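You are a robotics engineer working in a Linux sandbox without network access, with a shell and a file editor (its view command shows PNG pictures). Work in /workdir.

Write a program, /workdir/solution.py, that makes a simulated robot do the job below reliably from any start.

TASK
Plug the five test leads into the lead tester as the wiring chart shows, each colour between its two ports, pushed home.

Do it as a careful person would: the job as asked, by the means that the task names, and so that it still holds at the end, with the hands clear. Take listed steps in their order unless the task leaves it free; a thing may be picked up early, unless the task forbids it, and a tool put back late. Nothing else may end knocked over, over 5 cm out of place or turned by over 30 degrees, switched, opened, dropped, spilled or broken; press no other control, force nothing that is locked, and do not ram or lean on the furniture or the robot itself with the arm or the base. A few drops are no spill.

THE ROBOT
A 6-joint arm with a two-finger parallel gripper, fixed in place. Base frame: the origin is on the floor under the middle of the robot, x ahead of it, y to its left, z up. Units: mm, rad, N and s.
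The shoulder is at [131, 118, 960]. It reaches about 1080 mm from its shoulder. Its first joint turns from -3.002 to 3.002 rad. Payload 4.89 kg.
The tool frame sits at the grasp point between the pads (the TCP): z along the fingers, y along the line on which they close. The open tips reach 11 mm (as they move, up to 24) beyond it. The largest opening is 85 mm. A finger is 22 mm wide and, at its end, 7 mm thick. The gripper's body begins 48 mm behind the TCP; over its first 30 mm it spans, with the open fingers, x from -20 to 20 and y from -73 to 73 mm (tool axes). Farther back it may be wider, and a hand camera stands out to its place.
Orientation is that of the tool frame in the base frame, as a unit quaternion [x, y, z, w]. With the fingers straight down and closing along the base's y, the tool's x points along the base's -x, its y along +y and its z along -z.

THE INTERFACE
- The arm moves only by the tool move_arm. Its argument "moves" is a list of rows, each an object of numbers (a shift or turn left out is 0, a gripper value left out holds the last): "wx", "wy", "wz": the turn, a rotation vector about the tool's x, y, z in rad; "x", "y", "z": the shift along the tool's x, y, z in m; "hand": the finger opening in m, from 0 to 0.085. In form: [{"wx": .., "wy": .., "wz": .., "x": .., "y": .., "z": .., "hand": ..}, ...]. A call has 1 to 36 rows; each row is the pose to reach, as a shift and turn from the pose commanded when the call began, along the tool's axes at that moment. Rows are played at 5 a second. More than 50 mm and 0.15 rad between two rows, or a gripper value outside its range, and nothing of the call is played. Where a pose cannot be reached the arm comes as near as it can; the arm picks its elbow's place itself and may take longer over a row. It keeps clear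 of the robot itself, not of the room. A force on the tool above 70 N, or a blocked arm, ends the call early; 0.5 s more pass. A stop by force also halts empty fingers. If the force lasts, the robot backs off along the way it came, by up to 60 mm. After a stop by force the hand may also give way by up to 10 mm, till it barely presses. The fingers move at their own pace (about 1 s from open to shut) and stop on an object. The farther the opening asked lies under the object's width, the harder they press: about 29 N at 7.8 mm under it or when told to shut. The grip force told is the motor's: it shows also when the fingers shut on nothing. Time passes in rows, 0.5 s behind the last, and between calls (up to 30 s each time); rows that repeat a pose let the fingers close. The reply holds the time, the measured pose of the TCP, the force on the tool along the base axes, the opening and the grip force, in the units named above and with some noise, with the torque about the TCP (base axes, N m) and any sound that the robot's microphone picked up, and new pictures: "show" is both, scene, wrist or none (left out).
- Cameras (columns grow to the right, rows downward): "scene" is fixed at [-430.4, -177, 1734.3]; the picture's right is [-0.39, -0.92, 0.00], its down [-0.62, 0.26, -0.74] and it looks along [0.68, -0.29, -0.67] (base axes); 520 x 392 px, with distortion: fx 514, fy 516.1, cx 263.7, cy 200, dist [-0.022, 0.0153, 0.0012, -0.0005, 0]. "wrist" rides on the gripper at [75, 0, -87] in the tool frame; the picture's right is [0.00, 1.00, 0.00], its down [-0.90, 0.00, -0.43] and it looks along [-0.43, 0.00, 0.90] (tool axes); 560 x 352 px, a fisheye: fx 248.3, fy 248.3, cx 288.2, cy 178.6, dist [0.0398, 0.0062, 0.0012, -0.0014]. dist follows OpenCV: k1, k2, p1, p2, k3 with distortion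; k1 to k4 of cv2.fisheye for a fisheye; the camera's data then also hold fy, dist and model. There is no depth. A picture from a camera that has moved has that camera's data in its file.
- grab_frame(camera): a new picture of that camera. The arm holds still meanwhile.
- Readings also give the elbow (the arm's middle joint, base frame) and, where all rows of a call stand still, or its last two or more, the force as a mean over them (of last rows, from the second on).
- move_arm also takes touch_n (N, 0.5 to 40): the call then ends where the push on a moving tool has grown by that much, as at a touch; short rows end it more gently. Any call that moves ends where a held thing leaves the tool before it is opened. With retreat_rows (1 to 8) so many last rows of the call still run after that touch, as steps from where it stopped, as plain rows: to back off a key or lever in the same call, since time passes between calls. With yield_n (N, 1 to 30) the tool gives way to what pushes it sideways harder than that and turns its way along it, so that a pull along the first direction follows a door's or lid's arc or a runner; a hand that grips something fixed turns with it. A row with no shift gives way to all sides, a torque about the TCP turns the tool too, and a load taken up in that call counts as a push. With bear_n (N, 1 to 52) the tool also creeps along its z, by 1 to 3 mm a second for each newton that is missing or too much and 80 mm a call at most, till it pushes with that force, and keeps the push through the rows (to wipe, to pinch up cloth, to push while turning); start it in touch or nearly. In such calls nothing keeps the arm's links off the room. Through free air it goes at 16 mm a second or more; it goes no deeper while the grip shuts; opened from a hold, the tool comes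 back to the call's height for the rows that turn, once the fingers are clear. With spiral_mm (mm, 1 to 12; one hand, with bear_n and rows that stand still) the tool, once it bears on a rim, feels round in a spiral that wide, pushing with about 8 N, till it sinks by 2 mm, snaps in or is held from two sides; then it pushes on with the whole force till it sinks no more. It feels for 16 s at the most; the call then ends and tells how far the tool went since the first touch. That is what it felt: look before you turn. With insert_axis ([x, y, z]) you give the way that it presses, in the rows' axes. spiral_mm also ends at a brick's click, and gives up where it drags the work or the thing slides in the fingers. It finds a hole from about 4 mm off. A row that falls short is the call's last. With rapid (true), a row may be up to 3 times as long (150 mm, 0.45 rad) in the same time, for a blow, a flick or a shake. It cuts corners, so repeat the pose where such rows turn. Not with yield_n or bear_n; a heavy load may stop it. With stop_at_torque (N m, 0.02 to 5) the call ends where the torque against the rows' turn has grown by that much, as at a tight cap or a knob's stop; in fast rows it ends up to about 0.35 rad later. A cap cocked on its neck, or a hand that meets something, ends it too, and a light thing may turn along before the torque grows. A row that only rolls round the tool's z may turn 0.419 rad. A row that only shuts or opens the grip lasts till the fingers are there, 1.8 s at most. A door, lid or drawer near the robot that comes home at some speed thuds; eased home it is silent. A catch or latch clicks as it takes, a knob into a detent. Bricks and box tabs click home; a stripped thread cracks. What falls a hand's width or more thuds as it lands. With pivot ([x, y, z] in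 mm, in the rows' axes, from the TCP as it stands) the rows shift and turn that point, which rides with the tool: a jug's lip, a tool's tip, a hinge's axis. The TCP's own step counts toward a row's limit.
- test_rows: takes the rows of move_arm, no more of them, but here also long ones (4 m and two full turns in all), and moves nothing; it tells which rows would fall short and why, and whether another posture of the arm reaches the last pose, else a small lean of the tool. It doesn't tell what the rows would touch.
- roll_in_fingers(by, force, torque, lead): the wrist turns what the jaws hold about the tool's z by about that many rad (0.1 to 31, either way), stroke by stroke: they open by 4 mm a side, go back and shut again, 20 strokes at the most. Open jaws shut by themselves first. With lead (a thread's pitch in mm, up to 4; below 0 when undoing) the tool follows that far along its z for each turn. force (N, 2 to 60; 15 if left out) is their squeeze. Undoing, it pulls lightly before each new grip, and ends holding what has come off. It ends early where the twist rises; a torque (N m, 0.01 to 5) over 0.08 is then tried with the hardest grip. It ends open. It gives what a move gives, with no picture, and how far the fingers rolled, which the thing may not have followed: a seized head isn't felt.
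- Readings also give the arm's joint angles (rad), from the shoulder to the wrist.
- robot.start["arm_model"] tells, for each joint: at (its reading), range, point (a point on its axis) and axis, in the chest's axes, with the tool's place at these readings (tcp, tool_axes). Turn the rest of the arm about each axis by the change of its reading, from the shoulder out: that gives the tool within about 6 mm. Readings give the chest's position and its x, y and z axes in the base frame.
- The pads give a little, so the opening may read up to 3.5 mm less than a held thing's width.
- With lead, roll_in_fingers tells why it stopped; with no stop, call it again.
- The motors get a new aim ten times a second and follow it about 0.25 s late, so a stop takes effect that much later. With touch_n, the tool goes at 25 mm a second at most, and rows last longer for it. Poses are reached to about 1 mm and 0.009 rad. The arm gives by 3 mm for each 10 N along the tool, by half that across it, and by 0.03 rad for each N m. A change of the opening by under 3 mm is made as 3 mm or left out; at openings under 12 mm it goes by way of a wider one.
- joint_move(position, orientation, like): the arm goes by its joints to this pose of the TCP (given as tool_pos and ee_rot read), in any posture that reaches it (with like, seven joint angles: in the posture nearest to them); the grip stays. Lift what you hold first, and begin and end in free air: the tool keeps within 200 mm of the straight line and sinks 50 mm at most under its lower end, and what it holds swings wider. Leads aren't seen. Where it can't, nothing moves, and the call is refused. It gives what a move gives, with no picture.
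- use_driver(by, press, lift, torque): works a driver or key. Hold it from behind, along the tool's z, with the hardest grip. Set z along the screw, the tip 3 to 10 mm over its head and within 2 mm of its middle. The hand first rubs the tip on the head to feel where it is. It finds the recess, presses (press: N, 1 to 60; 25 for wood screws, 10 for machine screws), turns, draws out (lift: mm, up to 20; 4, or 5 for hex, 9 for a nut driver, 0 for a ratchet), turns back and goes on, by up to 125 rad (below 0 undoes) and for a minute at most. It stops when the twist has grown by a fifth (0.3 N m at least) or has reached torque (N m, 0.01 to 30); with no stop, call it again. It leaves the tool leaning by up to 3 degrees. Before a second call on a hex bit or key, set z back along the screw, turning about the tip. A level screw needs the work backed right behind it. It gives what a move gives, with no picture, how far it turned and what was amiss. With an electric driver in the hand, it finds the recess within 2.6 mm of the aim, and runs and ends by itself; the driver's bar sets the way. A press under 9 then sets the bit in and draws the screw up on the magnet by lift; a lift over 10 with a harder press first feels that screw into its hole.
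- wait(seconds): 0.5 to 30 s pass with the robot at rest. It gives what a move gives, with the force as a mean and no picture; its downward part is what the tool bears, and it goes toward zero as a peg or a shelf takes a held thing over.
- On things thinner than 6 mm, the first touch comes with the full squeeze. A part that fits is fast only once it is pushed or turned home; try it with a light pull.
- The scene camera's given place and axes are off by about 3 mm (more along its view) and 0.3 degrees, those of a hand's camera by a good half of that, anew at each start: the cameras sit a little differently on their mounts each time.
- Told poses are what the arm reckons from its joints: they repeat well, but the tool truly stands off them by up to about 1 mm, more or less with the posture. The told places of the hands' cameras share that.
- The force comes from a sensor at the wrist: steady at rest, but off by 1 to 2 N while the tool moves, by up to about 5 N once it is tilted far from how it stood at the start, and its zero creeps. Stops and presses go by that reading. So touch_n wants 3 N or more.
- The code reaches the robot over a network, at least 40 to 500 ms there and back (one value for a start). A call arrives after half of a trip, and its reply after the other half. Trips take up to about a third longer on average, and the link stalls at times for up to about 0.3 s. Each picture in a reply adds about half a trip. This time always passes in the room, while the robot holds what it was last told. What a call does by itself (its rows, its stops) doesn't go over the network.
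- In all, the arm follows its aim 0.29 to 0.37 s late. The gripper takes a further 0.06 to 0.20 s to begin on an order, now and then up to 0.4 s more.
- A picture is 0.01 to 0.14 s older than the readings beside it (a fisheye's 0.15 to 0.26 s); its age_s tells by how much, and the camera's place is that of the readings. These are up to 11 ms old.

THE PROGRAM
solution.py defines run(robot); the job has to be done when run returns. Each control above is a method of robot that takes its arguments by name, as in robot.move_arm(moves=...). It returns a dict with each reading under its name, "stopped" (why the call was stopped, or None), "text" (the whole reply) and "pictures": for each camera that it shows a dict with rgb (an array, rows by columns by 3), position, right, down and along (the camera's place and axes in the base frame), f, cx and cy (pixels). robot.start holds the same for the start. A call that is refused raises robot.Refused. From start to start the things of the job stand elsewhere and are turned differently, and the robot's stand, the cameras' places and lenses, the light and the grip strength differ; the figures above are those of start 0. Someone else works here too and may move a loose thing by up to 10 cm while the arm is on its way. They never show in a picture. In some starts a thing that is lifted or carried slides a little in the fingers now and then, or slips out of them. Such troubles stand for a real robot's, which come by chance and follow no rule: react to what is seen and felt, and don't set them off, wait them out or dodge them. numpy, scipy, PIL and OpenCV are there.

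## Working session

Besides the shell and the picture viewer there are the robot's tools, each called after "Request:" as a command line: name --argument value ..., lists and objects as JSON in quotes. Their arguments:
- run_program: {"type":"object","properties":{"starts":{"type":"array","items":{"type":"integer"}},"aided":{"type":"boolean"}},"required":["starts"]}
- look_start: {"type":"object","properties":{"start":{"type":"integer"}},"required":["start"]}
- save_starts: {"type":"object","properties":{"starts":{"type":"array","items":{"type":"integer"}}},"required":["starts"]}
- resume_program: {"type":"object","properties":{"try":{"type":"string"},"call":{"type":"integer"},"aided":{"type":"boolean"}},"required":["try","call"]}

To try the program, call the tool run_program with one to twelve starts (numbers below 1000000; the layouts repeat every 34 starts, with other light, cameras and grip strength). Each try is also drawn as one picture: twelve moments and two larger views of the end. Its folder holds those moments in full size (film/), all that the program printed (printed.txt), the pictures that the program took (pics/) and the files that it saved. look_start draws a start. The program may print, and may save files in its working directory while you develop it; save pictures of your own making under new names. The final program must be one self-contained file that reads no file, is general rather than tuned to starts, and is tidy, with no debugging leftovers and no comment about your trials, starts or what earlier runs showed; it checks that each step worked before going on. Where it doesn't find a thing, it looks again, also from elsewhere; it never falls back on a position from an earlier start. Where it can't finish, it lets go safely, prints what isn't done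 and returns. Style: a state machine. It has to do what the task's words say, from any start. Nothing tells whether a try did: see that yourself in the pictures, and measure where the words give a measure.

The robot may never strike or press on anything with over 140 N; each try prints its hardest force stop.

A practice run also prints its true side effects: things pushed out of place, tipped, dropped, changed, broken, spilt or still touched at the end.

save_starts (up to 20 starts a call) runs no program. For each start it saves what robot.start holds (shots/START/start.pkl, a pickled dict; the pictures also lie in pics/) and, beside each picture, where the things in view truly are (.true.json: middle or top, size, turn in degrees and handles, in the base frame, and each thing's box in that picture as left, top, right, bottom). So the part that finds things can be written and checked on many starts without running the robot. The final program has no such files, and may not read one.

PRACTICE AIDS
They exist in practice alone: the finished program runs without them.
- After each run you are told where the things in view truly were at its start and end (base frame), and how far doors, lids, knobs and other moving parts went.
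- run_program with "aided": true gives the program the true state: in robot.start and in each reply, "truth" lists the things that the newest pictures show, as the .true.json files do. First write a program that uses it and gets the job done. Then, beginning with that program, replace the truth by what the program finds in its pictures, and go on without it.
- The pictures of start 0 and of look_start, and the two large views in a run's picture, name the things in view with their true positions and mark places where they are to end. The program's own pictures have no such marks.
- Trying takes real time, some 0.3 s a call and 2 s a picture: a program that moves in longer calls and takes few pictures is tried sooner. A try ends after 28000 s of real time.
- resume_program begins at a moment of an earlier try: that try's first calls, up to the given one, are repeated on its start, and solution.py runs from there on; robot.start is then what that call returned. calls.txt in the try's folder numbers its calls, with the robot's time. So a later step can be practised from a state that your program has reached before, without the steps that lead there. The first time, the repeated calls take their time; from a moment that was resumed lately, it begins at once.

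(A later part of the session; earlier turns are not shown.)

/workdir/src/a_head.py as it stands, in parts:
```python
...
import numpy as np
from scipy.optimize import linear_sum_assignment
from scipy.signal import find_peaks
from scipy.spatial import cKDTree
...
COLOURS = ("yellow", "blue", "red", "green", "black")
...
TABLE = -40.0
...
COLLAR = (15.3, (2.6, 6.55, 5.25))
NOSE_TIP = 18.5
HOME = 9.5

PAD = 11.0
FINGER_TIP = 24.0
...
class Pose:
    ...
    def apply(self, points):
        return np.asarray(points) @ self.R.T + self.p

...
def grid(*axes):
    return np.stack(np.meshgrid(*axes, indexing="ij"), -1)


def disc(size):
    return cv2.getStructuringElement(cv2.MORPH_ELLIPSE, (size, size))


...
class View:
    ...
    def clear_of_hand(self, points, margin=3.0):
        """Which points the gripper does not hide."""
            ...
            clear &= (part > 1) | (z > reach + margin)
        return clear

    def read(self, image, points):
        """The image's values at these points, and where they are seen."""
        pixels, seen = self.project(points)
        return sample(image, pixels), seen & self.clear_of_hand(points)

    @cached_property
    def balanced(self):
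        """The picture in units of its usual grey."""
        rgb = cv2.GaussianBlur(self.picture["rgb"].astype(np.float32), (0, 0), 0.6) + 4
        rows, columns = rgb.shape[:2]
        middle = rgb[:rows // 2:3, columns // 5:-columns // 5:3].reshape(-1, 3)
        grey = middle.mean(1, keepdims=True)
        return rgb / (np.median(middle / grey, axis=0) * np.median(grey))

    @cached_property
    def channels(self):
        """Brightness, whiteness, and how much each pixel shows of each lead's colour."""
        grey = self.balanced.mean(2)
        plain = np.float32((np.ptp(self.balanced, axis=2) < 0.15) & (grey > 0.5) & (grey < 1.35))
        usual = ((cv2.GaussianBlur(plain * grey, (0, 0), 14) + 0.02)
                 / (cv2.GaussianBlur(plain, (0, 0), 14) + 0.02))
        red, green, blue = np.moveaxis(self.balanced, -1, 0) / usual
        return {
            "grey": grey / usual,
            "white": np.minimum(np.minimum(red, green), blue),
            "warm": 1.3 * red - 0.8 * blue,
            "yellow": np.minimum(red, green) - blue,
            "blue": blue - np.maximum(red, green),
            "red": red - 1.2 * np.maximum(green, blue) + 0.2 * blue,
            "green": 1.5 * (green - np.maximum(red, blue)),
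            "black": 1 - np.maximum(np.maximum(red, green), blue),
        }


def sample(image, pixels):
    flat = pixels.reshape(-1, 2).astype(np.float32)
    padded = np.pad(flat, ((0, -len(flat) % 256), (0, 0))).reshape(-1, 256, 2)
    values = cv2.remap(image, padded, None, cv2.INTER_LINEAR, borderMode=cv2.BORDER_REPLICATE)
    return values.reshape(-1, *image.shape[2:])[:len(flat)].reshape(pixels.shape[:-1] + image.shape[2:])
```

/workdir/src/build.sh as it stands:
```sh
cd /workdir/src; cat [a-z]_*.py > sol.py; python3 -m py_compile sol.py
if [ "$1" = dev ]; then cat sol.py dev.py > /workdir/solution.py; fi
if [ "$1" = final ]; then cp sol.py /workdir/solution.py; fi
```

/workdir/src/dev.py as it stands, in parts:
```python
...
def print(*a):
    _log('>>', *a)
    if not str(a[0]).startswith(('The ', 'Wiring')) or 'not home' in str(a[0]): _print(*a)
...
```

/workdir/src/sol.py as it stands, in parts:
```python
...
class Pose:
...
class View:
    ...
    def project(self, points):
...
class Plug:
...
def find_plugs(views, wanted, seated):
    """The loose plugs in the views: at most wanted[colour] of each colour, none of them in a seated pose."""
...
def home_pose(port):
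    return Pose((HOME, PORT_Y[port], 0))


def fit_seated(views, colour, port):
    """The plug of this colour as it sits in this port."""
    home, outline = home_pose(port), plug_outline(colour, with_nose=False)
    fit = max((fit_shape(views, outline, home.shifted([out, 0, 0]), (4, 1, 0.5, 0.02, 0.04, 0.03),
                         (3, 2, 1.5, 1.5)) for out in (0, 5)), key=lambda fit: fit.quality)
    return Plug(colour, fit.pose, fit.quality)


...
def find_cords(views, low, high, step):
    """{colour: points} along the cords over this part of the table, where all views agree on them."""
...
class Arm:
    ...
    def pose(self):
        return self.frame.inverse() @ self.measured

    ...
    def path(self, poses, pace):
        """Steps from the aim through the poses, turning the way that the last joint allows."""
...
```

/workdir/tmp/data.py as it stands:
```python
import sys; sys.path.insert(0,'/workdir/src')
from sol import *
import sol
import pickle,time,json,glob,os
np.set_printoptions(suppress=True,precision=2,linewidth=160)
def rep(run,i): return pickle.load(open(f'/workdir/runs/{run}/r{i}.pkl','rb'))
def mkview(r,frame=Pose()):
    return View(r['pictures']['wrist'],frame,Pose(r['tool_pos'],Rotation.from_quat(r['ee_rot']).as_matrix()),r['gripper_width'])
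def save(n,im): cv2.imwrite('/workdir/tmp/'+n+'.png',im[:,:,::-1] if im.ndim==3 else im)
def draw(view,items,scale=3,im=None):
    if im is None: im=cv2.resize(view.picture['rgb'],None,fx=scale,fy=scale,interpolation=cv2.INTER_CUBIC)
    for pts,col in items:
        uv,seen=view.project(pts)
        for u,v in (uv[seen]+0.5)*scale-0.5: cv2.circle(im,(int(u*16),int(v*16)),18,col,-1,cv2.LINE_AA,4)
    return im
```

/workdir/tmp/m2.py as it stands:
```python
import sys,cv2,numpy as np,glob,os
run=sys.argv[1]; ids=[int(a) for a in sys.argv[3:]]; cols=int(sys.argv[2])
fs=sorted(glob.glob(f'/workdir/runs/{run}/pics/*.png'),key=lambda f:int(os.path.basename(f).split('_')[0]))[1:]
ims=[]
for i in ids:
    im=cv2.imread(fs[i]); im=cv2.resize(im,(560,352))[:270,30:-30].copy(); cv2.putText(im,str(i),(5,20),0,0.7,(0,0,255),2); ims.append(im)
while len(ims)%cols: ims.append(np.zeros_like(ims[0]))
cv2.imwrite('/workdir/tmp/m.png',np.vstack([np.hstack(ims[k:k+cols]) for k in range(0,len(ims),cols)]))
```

```bash
cd /workdir/tmp; grep -E "^   #(250|251|252|265|266|267|268|493|494|495|353) " ../runs/010_start0/log.txt | grep -o 'PIC.*' | tr '\n' ' '; python3 m2.py 010_start0 3 104 105 106 123 124 125 110 111 112
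```

```text
PIC 107  PIC 108  PIC 109  PIC 112  PIC 113  PIC 114  PIC 115  PIC 152  PIC 227  PIC 228  PIC 229  
```

View /workdir/tmp/m.png

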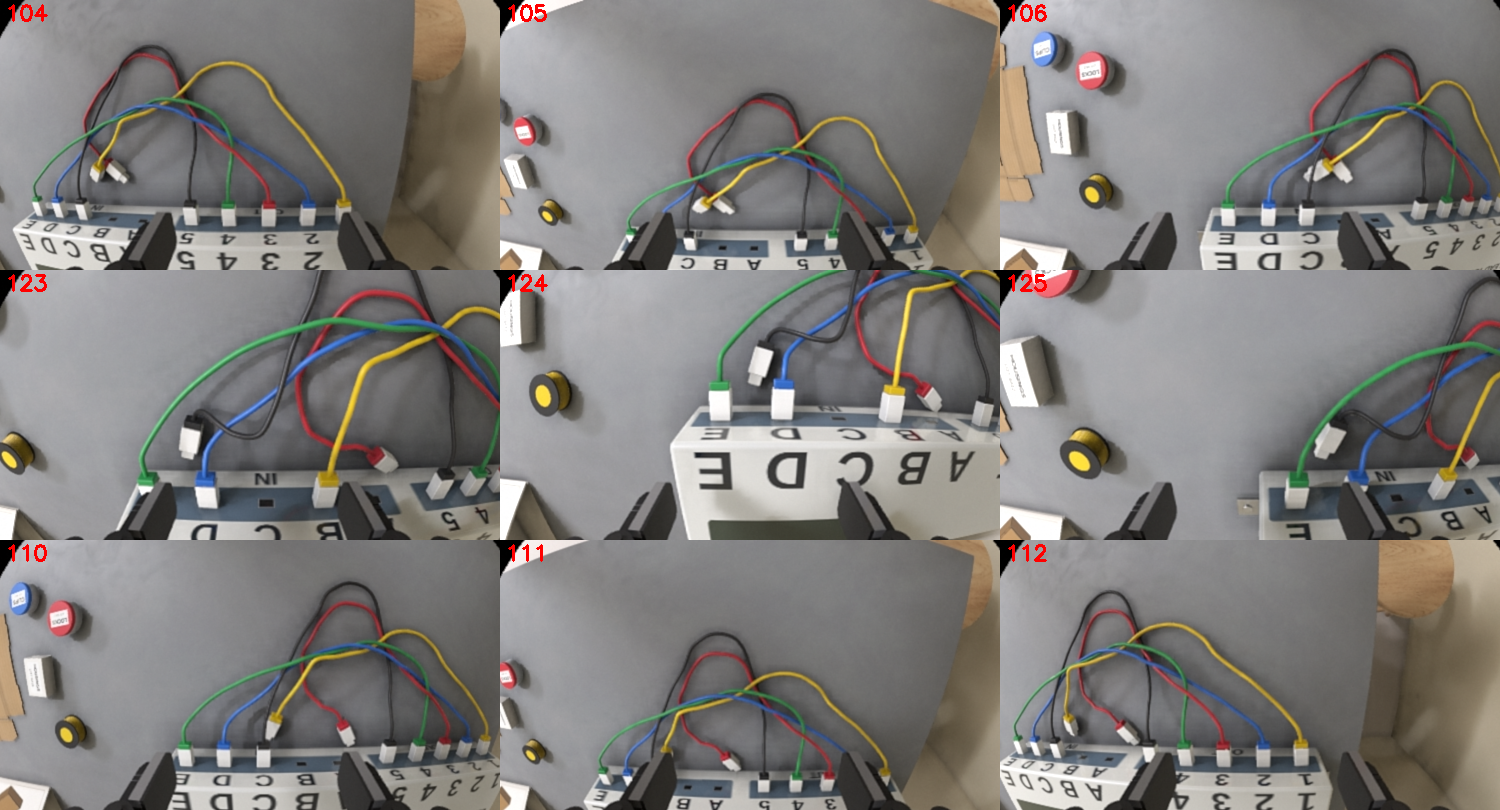

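```bash
cd /workdir; L=runs/010_start0/log.txt; grep -n 'pop\|thud' $L | cut -c1-140; echo;  grep -E "^   #(269|27[0-9]|28[0-3]) " $L | cut -c4-130; echo; grep -E "^   #(4[6-9]|5[0-2]) " $L | cut -c4-130; grep 'fit_seated' $L | awk '$3>"q0.4"{print $2, $0}' | sed 's/\[/ /;s/\]//' | awk '{n[$1]++; s[$1]+=$5; q[$1]+=$5*$5} END{for(k in n) printf "%s n%d mean %.2f sd %.2f\n",k,n[k],s[k]/n[k],sqrt(q[k]/n[k]-(s[k]/n[k])^2)}'
```

```text
458:   #197 t549.3 [108.1  34.9  23.3] F [ 0.5 -0.3 -0.9] w 3.5 28.2  heard: pop, pop 
461:   #198 t554.5 [120.4 117.6  35.4] F [ 0.3 -1.7 -0.6] w 3.5 28.6  heard: pop stopped in row 6: the force on the tool changed by as much 
644:   #283 t758.3 [39.5 75.3 85.5] F [ 0.2 -1.9 -0.1] w 24.8 0.0  heard: pop 
706:   #309 t824.9 [123.4 224.4  13.1] F [ 0.  -2.1  0.1] w 2.7 28.9  heard: pop 
1074:   #468 t1219.3 [120.8 176.3  87.6] F [-0.1 -0.9 -0.8] w 26.7 0.0  heard: pop 
1229:   #536 t1387.2 [  74.6 -206.6   44.1] F [-0.2 -0.3 -0.5] w 15.1 28.5  heard: pop 

#269 t726.5 [ 58.9 106.6  38.6] F [-0.   0.5  0.2] w 26.7 0.1  
#270 t729.4 [ 56.2 103.4 -11. ] F [0.5 0.8 1.6] w 26.7 0.1  
#271 t731.2 [ 41.5 108.  -11.1] F [0.5 0.8 0.1] w 26.7 0.1  
#272 t732.9 [ 41.  108.3 -11.1] F [0.7 0.7 0.5] w 14.9 28.8  
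#273 t735.8 [ 63.6 109.8  19.1] F [-1.  -0.1 -1.2] w 14.9 28.9  
#274 t739.3 [82.7 76.3 50.3] F [-1.8  1.3 -3.2] w 14.9 28.9  
#275 t741.0 [45.3 62.  19.4] F [ 1.6 -1.1  0.3] w 14.9 28.9  
#276 t744.4 [30.1 62.  19.4] F [ 2.6 -0.2  0. ] w 14.9 28.9  stopped in row 13: the force on the tool changed by as much as was
#277 t746.1 [50.1 65.1 24.6] F [ 0.8 -1.2  0.8] w 14.9 28.9 PIC 116 
#278 t748.2 [33.5 74.2 15.4] F [ 1.4 -1.7  0.3] w 14.9 28.6  
#279 t752.1 [21.3 73.8 16.4] F [ 3.1 -1.5  1.5] w 14.9 29.2  heard: snap stopped in row 15: the force on the tool changed by as
#280 t753.4 [21.6 73.9 16. ] F [ 3.7 -4.1  2.2] w 14.9 28.9  
#281 t755.5 [21.7 73.7 16. ] F [ 1.1 -1.9  0.1] w 24.8 0.1  
#282 t757.2 [39.8 75.9 59. ] F [ 0.3 -0.5 -4. ] w 25.1 0.3  
#283 t758.3 [39.5 75.3 85.5] F [ 0.2 -1.9 -0.1] w 24.8 0.0  heard: pop 

#46 t128.8 [ 115.5 -128.5   39.1] F [-0.4 -1.2 -0.2] w 26.7 0.1  
#47 t131.8 [ 104.7 -127.9  -10.1] F [ 0.3 -1.5 -0.7] w 26.7 0.0  
#48 t133.7 [ 104.8 -128.    -9.6] F [ 0.1 -1.7  0.7] w 15.1 28.5  
#49 t135.9 [ 110.6 -128.4   21.2] F [ 0.4 -0.9 -0.8] w 15.1 28.6  
#50 t151.5 [ 81.6 163.7  94.5] F [ 0.1 -2.2 -0.5] w 15.1 29.0  
#51 t153.6 [ 50.6 175.2  37.7] F [ 0.6 -1.7 -0.6] w 15.1 28.7 PIC 24 
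#52 t155.2 [ 43.2 175.2  28.1] F [13.3 -2.5 -1. ] w 15.1 29.0  
A n5 mean 1.10 sd 0.09
B n32 mean 1.20 sd 0.16
C n20 mean 1.35 sd 0.23
D n41 mean 1.78 sd 0.28
E n34 mean 1.15 sd 0.30
1 n41 mean 1.73 sd 0.55
2 n43 mean 1.11 sd 0.20
3 n32 mean 1.10 sd 0.22
4 n35 mean 1.37 sd 0.22
5 n43 mean 1.45 sd 0.28
```

```bash
cd /workdir; L=runs/010_start0/log.txt; for p in D 1 5 2; do echo $p $(grep "fit_seated $p " $L | sed 's/\[/ /;s/\]//' | awk '{printf "%s ", $4}'); done;  grep -E "^   #(1[6-9]|3[4-7]|7[2-6]|9[0-3]) " $L | cut -c4-100; ls -l --time-style=full-iso runs/010_start0 | head -12; tail -3 runs/010_start0/calls.txt | cut -c1-200; ls -l --time-style=full-iso runs/010_start0/pics | sed -n '2p;5p;$p'
```

```text
D 1.13 1.12 1.28 2.02 2.01 2.1 2.17 1.6 1.88 1.65 1.47 2.32 2.04 1.56 1.9 1.79 1.75 1.77 1.9 1.86 1.87 2.2 1.82 1.72 2.07 2.18 1.5 1.78 1.46 1.93 1.6 1.59 1.68 1.76 1.6 1.69 2.37 1.6 1.63 1.77 1.66
1 0.98 1.17 1.08 0.89 1.1 1.49 1.98 2.01 2.23 2.16 2.26 2.19 1.96 1.91 1.93 2.26 2.25 2.22 2.14 1.88 2.2 2.3 2.2 2.38 2.22 1.9 2.27 2.09 2.75 2.01 1.07 1.27 0.88 1.17 0.95 1.1 1.82 1.04 0.88 1.12 1.2
5 1.36 0.84 0.86 1.19 1.03 1.13 1.12 1.62 1.65 1.44 1.42 1.31 1.52 2.23 1.46 1.35 1.47 1.22 1.76 1.52 1.55 1.32 1.18 1.39 1.5 1.49 1.54 1.53 1.34 1.46 1.77 1.89 1.33 1.54 1.41 1.32 1.32 1.55 2.17 1.92 1.5 1.49 1.48
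2 1.08 1.04 0.98 0.9 0.95 1.03 0.94 0.87 0.96 1.12 2.47 0.14 1.21 1.16 0.96 1.45 1. 0.96 0.9 0.91 1.33 1.12 1.2 0.94 1.02 1.24 1.07 1.13 1.13 1.15 0.8 0.85 1.14 1.53 1.2 1.51 0.96 1.12 1.22 1.14 1.76 1.39 1.03 1.04 1.16
#16 t49.8 [  36.5 -166.    23.4] F [ 0.4 -1.4 -0.9] w 14.9 28.9  
#17 t53.9 [  22.3 -166.2   23.2] F [ 1.8 -1.6 -1.3] w 14.9 28.5  heard: snap stopped in row 16: t
#18 t55.3 [  22.6 -166.4   22.8] F [ 2.2  1.5 -3.1] w 14.9 29.3  
#19 t57.2 [  22.6 -166.4   22.9] F [ 0.4 -0.9 -1.1] w 24.8 0.0  
#34 t100.2 [ 39.6 -33.4  22. ] F [-0.5 -1.3 -0.4] w 14.9 27.9  
#35 t104.2 [ 26.  -33.8  22.9] F [ 2.3 -2.3 -1.2] w 14.9 29.2  heard: snap stopped in row 16: the
#36 t105.5 [ 26.3 -33.7  22.5] F [ 2.4 -6.3 -0.8] w 14.9 28.6  
#37 t107.6 [ 26.3 -33.8  22.6] F [ 0.6 -2.6 -0.3] w 24.8 0.0  
#72 t225.7 [ 38.3 162.2  22.7] F [ 0.1 -2.3 -0.4] w 14.9 29.5  
#73 t229.5 [ 25.5 161.9  22.4] F [ 2.3 -1.8  1. ] w 14.9 28.5  heard: snap stopped in row 15: the
#74 t230.8 [ 25.7 162.1  22.1] F [ 3.6 -2.6  2.6] w 14.9 28.8  
#75 t232.9 [ 25.7 162.2  22.1] F [ 0.3 -2.2  0.1] w 24.8 0.1  
#76 t234.7 [ 43. 162.  68.] F [-0.1 -2.4 -1. ] w 24.8 0.0  
#90 t272.9 [  40.1 -210.4   23.4] F [ 0.1 -0.8 -0.4] w 15.1 28.7  
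#91 t276.9 [  26.5 -210.3   23.5] F [ 1.1 -0.5 -0.9] w 14.9 28.5  heard: snap stopped in row 16: 
#92 t278.2 [  26.7 -210.3   23.3] F [-0.1 -1.7 -3.1] w 14.9 28.5  
#93 t279.7 [  26.  -210.1   24.6] F [ 0.  -1.3 -1.2] w 24.8 0.1  
total 2872
-rw-r--r-- 1 agent agent   12918 1970-01-01 00:00:00.000000000 +0000 calls.txt
drwxr-xr-x 2 agent agent    4096 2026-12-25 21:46:23.261103901 +0000 film
-rw-r--r-- 1 agent agent 1387641 1970-01-01 00:00:00.000000000 +0000 film.png
-rw-r--r-- 1 agent agent   86556 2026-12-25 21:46:01.196965702 +0000 log.txt
drwxr-xr-x 2 agent agent   20480 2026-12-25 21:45:56.596968582 +0000 pics
-rw-r--r-- 1 agent agent 1339484 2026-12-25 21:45:56.601102777 +0000 pics.pkl
-rw-r--r-- 1 agent agent    1783 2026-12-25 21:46:01.196965702 +0000 printed.txt
-rw-r--r-- 1 agent agent   61976 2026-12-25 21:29:01.727983641 +0000 solution.py
609 1594.7 s move_arm
610 1596.9 s move_arm
611 1602.5 s move_arm
-rw-r--r-- 1 agent agent    277 1970-01-01 00:00:00.000000000 +0000 000_scene.json
-rw-r--r-- 1 agent agent 231789 1970-01-01 00:00:00.000000000 +0000 000_wrist.png
-rw-r--r-- 1 agent agent 253831 1970-01-01 00:00:00.000000000 +0000 670_wrist.png
```

```bash
cd /workdir/tmp; cat >> data.py <<'E'
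def load(run):
    out={}
    with open(f'/workdir/runs/{run}/pics.pkl','rb') as f:
        while True:
            try: k,q=pickle.load(f); out[k]=q
            except EOFError: break
    fs=sorted(glob.glob(f'/workdir/runs/{run}/pics/*.png'),key=lambda f:int(os.path.basename(f).split('_')[0]))
    fs=fs[len(fs)-len(out)-1:]
    def view(k):
        q=out[k]; q['pictures']['wrist']['rgb']=cv2.imread(fs[k])[:,:,::-1].copy()
        return mkview(q,Pose(*q['frame']))
    view.replies=out
    return view
RGB=dict(yellow=(255,255,0),blue=(0,255,255),red=(255,128,255),green=(128,255,128),black=(255,128,0))
def crop(view,im,p,scale,w=250,h=170):
    u,v=(view.project(p)[0]*scale).astype(int); im=np.pad(im,((h,h),(w,w),(0,0)))
    u=np.clip(u,0,im.shape[1]-2*w); v=np.clip(v,0,im.shape[0]-2*h)
    return im[v:v+2*h,u:u+2*w]
E
cat > t_cord.py <<'E'
from data import *
V=load('010_start0'); rows=[]
for ids,p in (((78,79,80),(30,59,-34)),((123,124,125),(38,180,-34)),((107,108,109),(53,75,-33))):
    vs=[V(k) for k in ids]; p=np.array(p,float)
    t=time.time(); c=find_cords(vs,p-75,p+75,2.0); print(time.time()-t)
    row=[crop(v,draw(v,[(c[k],RGB[k]) for k in c],2),p+[25,0,0],2) for v in vs[:2]]
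    top=np.full((340,500,3),90,np.uint8)
    for k in c:
        for x,y,z in c[k]:
            cv2.circle(top,(int(250-(y-p[1])*3),int(335-x*2.6)),2,tuple(int(a*np.interp(z,(-40,0),(0.25,1))) for a in RGB[k]),-1)
    rows.append(np.hstack(row+[top]))
save('m',np.vstack(rows))
E
python3 t_cord.py
```

```text
0.1661694049835205
0.13566923141479492
0.12678790092468262
```

View /workdir/tmp/m.png

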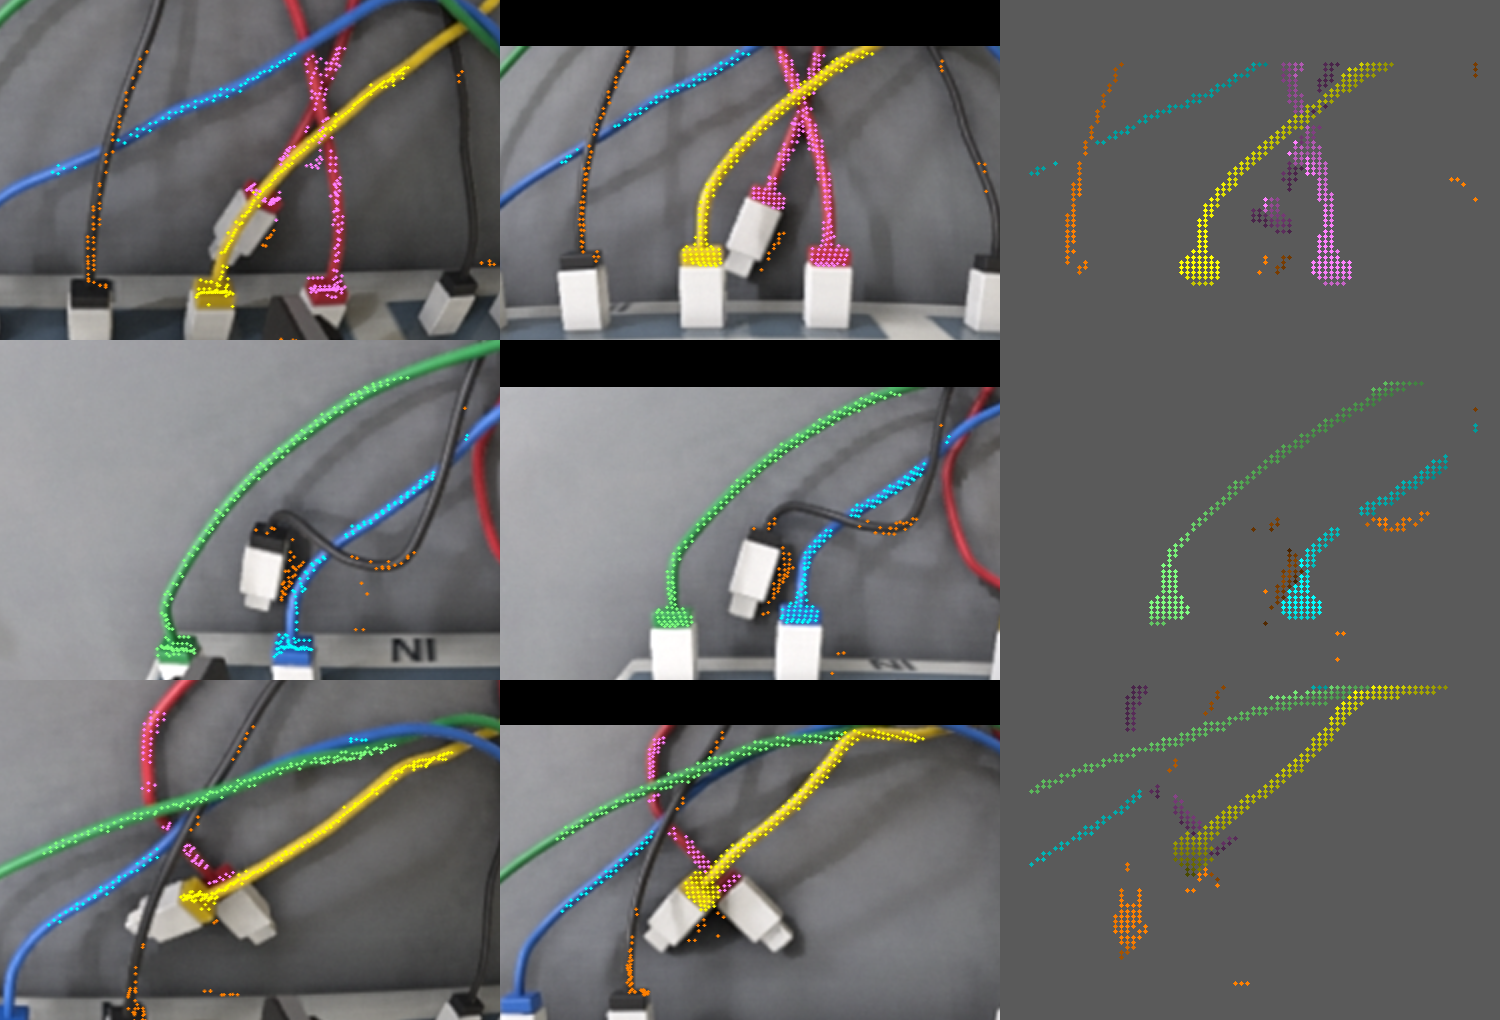

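```bash
cd /workdir/src; cp -r /workdir/src /workdir/tmp/src_v1; python3 - <<'E'
s=open('a_head.py').read()
s=s.replace("from scipy.optimize import linear_sum_assignment\n","")
s=s.replace('''HOME = 9.5
''','''HOME = 9.5
CORD_LENGTH = 440.0
''')
s=s.replace('''def sample(image, pixels):''','''    @cached_property
    def open_pixels(self):
        """Where the hand's camera sees the room: 1 there, 0 on the gripper and outside the lens."""
        c = self.picture
        rows, columns = c["rgb"].shape[:2]
        v, u = np.moveaxis(grid(np.arange(0, rows, 2) - c["cy"], np.arange(0, columns, 2) - c["cx"]), -1, 0) / c["f"]
        angle = np.hypot(u, v) / (1 + c["dist"][0] * (u * u + v * v))
        rays = np.stack([u, v, np.hypot(u, v) / np.tan(angle + 1e-9)], -1)
        rays /= np.linalg.norm(rays, axis=-1, keepdims=True) + 1e-9
        clear = self.clear_of_hand(self.camera.apply(300 * rays)) & (angle < 1.08)
        return cv2.resize(np.float32(clear), (columns, rows))

    @cached_property
    def cord_signs(self):
        """For each lead, how much a pixel speaks for (+) or against (-) the middle of its cord."""
        channels = self.channels
        pixels_per_mm = self.picture["f"] / (self.camera.p[2] - TABLE - 15)
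        signs = {colour: np.clip(channels[colour] / np.maximum(0.3, 0.6 * channels["grey"]) * 1.4 - 0.4, 0, 1)
                 for colour in COLOURS[:4]}
        things = np.max([*signs.values(), np.clip((channels["white"] - 1.15) / 0.2, 0, 1)], axis=0)
        # A black cord is a thin dark line with a gleam along its middle; shadows are paler.
        light = np.where(things > 0.3, np.float32(1), np.minimum(1 - channels["black"], 1.1))
        solid = cv2.morphologyEx(light, cv2.MORPH_OPEN, disc(2 * round(pixels_per_mm) + 1))
        ground = cv2.morphologyEx(solid, cv2.MORPH_CLOSE, disc(2 * round(6 * pixels_per_mm) + 1))
        signs["black"] = np.clip((0.86 - solid / ground) / 0.36, 0, 1)
        return {colour: cv2.GaussianBlur(np.maximum(sign, 0.35 * things) - 0.35, (0, 0), 1.2 * pixels_per_mm)
                * self.open_pixels for colour, sign in signs.items()}


def sample(image, pixels):''').replace('''        }


    @cached_property
    def open_pixels''','''        }

    @cached_property
    def open_pixels''')
open('a_head.py','w').write(s)
E
cat > e_cords.py <<'E'
# ---------------------------------------------------------------- cords

CORD_STEP = 5.0
BENDS = np.array([(np.cos(angle), np.sin(angle) * np.cos(side), np.sin(angle) * np.sin(side), cost)
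                  for angle, count, cost in ((0, 1, 0), (0.17, 6, 0.03), (0.42, 8, 0.15), (0.95, 8, 0.6))
                  for side in np.arange(count) * 2 * np.pi / count])


def cord_evidence(views, colour, points):
    evidence = 0
    for view in views:
        pixels, seen = view.project(points)
        evidence = evidence + seen * sample(view.cord_signs[colour], pixels)
    return evidence / len(views)


def trace_cord(views, plug, length, beam=90):
    """Follows a plug's cord through the views, keeping the best few paths at each step."""
    paths = plug.pose.apply([[(COLLAR_END - CORD_STEP, 0, 0), (COLLAR_END, 0, 0)]])
    scores = np.zeros(1)
    for _ in range(int(length / CORD_STEP)):
        ahead = (paths[:, -1] - paths[:, -2]) / CORD_STEP
        left = np.cross([0.01, 0, 1], ahead)
        left /= np.linalg.norm(left, axis=1, keepdims=True)
        ways = np.einsum("bk,knj->nbj", BENDS[:, :3], np.stack([ahead, left, np.cross(ahead, left)]))
        ends = paths[:, -1, None] + CORD_STEP * ways
        earlier = np.diff(paths[:, -7:], axis=1)[:, :1] / CORD_STEP
        doubling_back = (ways * earlier).sum(2) < -0.5
        total = (scores[:, None] + 2 * cord_evidence(views, plug.colour, ends) - BENDS[:, 3] - 3 * doubling_back
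                 - 0.3 * np.maximum(TABLE + 0.5 - ends[..., 2], 0) - np.maximum(2 - ends[..., 0], 0)).ravel()
        ends = ends.reshape(-1, 3)
        order = np.argsort(-total)
        _, first = np.unique(np.rint(ends[order] / 1.6) @ [1, 1e3, 1e6], return_index=True)
        keep = order[np.sort(first)[:beam]]
        paths, scores = np.concatenate([paths[keep // len(BENDS)], ends[keep, None]], axis=1), total[keep]
    path = paths[0, 1:]
    path = path[:np.cumsum(cord_evidence(views, plug.colour, path) - 0.05).argmax() + 2]
    path[:, 2] = np.maximum(path[:, 2], TABLE + 2)
    return path


E
sed -i 's/^NOSE_TIP = 18.5/NOSE_TIP = 18.5\nCOLLAR_END = 18.0/' a_head.py; sh build.sh; cd ../tmp; cat > t_cord.py <<'E'
from data import *
V=load('010_start0'); rows=[]
W=dict(yellow=(0,6),blue=(1,8),red=(2,5),green=(3,9),black=(4,7))
for ids,p in (((75,76,77,78,79,80),(30,59,-34)),((117,118,119,123,124,125),(38,180,-34)),((104,105,106,107,108,109),(53,75,-33))):
    vs=[V(k) for k in ids]; p=np.array(p,float)
    seated=[Plug(c,home_pose(k),1) for c in W for k in W[c] if fit_seated(vs[:3],c,k).quality>0.4]
    loose=find_plugs(vs[:3],{c:2-sum(s.colour==c for s in seated) for c in W},seated)
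    t=time.time(); c=[(q.colour,trace_cord(vs,q,240)) for q in seated+loose]; print(time.time()-t,[len(x) for _,x in c])
    row=[crop(v,draw(v,[(x,RGB[k]) for k,x in c],2),p+[25,0,0],2) for v in vs[3:5]]
    top=np.full((340,500,3),90,np.uint8)
    for k,pts in c:
        for x,y,z in pts:
            cv2.circle(top,(int(250-y*1.1),int(335-x*1.4)),2,tuple(int(a*np.interp(z,(-40,0),(0.25,1))) for a in RGB[k]),-1)
    rows.append(np.hstack(row+[top]))
save('m',np.vstack(rows))
E
python3 t_cord.py
```

```text
0.7000572681427002 [49, 49, 49, 49, 49, 49, 49, 36, 49, 49]
0.6618351936340332 [49, 49, 49, 49, 38, 49, 49, 49, 49, 49]
0.681323766708374 [49, 49, 49, 49, 46, 46, 20, 49, 49, 49]
```

View /workdir/tmp/m.png

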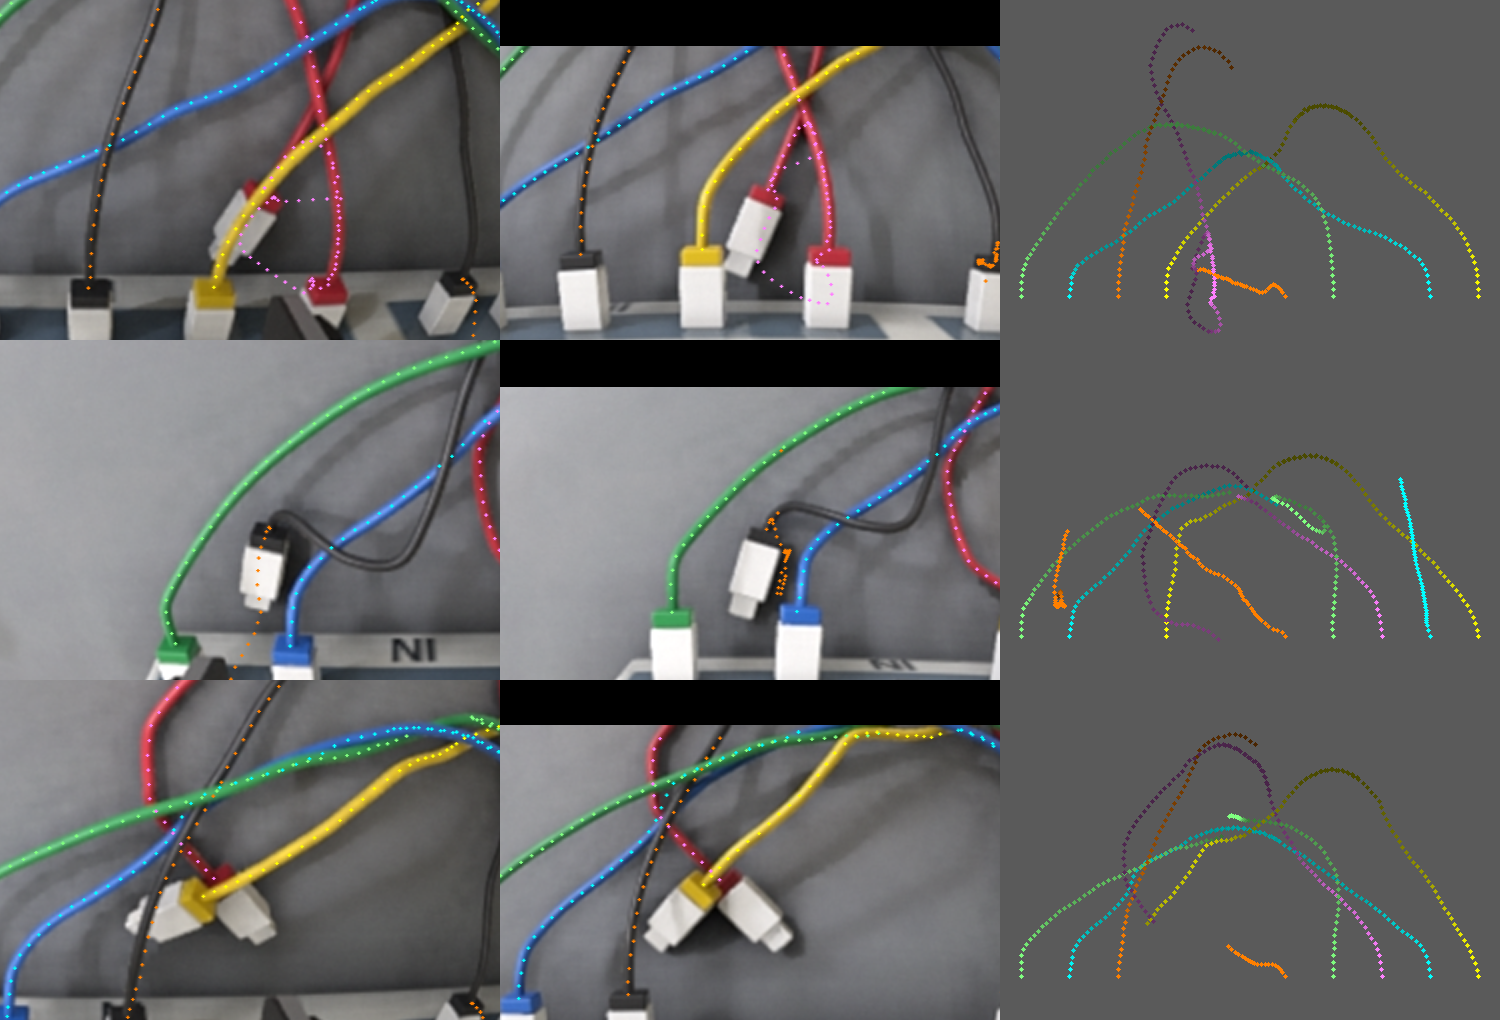

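```bash
cd /workdir/tmp; cat > t_sign.py <<'E'
from data import *
V=load('010_start0'); rows=[]
for k in (76,78,124):
    v=V(k); s=np.clip((v.cord_signs['black']+0.35)*255,0,255).astype(np.uint8)
    l=np.clip((1-v.channels['black'])*170,0,255).astype(np.uint8)
    rows.append(np.hstack([v.picture['rgb'],np.dstack([l]*3),np.dstack([s]*3)])[:260])
save('m',np.vstack(rows))
v=V(124); print((1-v.channels['black'])[50:80:2,285].round(2)); print((1-v.channels['black'])[20,335:365:1].round(2)); v=V(76); print((1-v.channels['black'])[190,290:310:1].round(2))
E
python3 t_sign.py
```

```text
[0.85 0.93 0.96 0.96 0.98 1.01 1.01 1.01 0.99 0.98 0.95 0.91 0.89 1.13 1.57]
[1.02 1.02 1.02 1.03 1.04 1.05 1.05 1.05 1.04 1.03 1.03 1.02 1.01 1.01 1.01 1.01 0.99 0.97 0.94 0.91 0.89 0.88 0.87 0.87 0.86 0.86 0.87 0.87 0.89 0.9 ]
[0.91 0.91 0.92 0.92 0.92 0.93 0.94 0.97 1.01 1.06 1.09 1.11 1.12 1.12 1.12 1.13 1.13 1.13 1.13 1.13]
```

View /workdir/tmp/m.png

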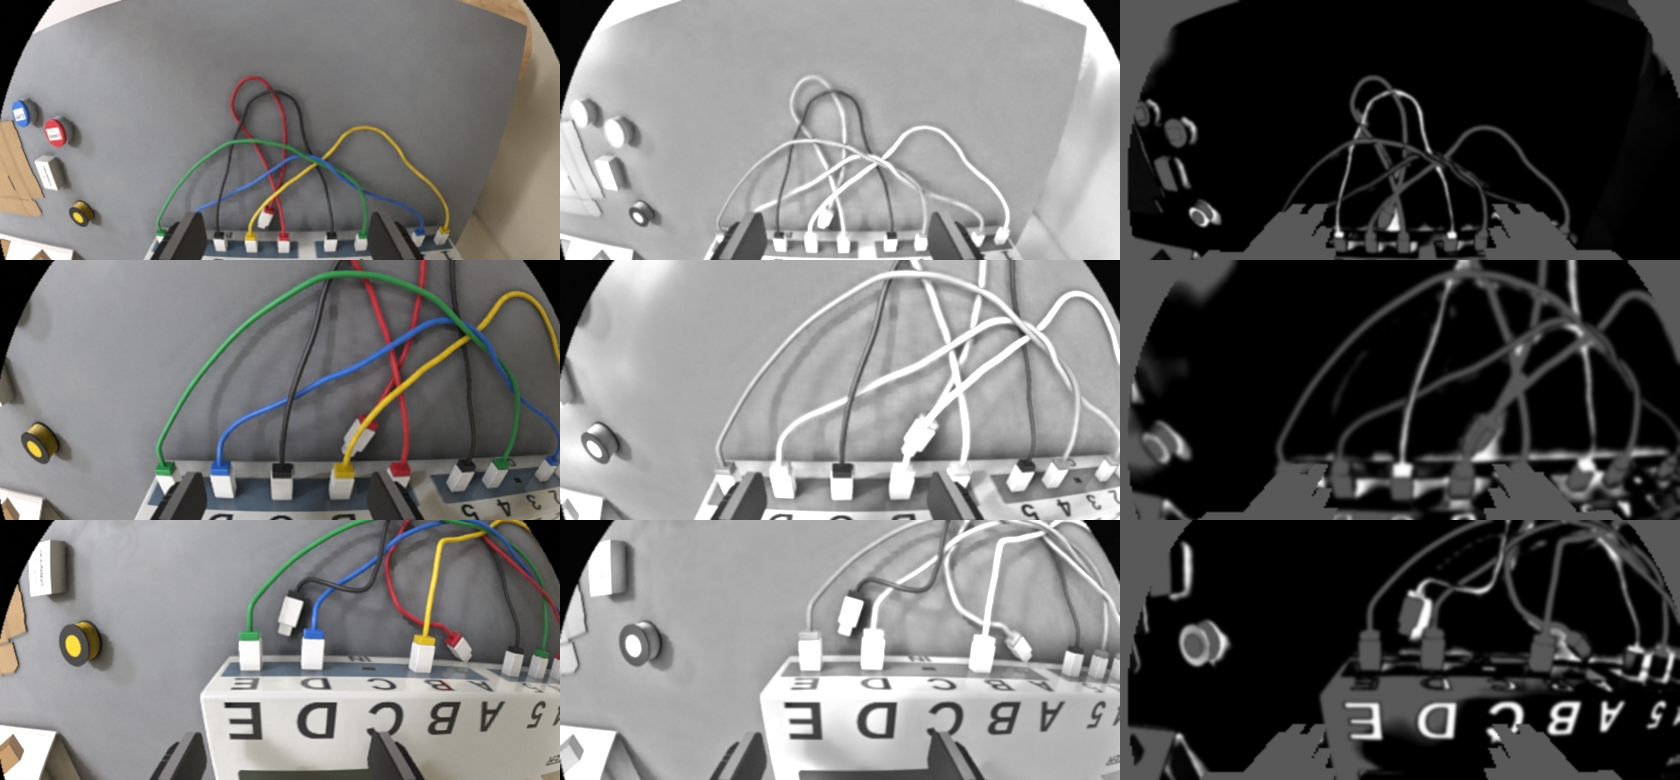

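```bash
cd /workdir/src; python3 - <<'E'
s=open('a_head.py').read()
s=s.replace("np.clip((0.86 - solid / ground) / 0.36, 0, 1)","np.clip((0.88 - solid / ground) / 0.26, 0, 1)")
open('a_head.py','w').write(s)
s=open('e_cords.py').read()
s=s.replace('''        evidence = evidence + seen * sample(view.cord_signs[colour], pixels)
''','''        sign = seen * sample(view.cord_signs[colour], pixels)
        evidence = evidence + np.interp(sign, (-0.35, 0, 0.25, 0.65), (-0.7, 0, 0.35, 0.55))
''')
s=s.replace("beam=90","beam=200")
s=s.replace('''        doubling_back = (ways * earlier).sum(2) < -0.5
        total = (scores[:, None] + 2 * cord_evidence(views, plug.colour, ends) - BENDS[:, 3] - 3 * doubling_back
                 - 0.3 * np.maximum(TABLE + 0.5 - ends[..., 2], 0) - np.maximum(2 - ends[..., 0], 0)).ravel()
''','''        unlikely = (BENDS[:, 3] + 3 * ((ways * earlier).sum(2) < -0.4) + 0.6 * ways[..., 2] ** 4
                    + np.interp(ends[..., 2], (TABLE - 9, TABLE + 0.5, 8, 60), (3, 0, 0, 2)) + 3 * (ends[..., 0] < 2))
        total = (scores[:, None] + 2 * cord_evidence(views, plug.colour, ends) - unlikely).ravel()
''')
open('e_cords.py','w').write(s)
E
sh build.sh; cd ../tmp; python3 t_cord.py
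```

```text
1.196864128112793 [49, 49, 49, 49, 49, 49, 49, 49, 49, 49]
1.142632007598877 [49, 49, 49, 49, 49, 49, 49, 31, 49, 49]
1.141988754272461 [49, 49, 49, 49, 49, 45, 49, 49, 49, 49]
```

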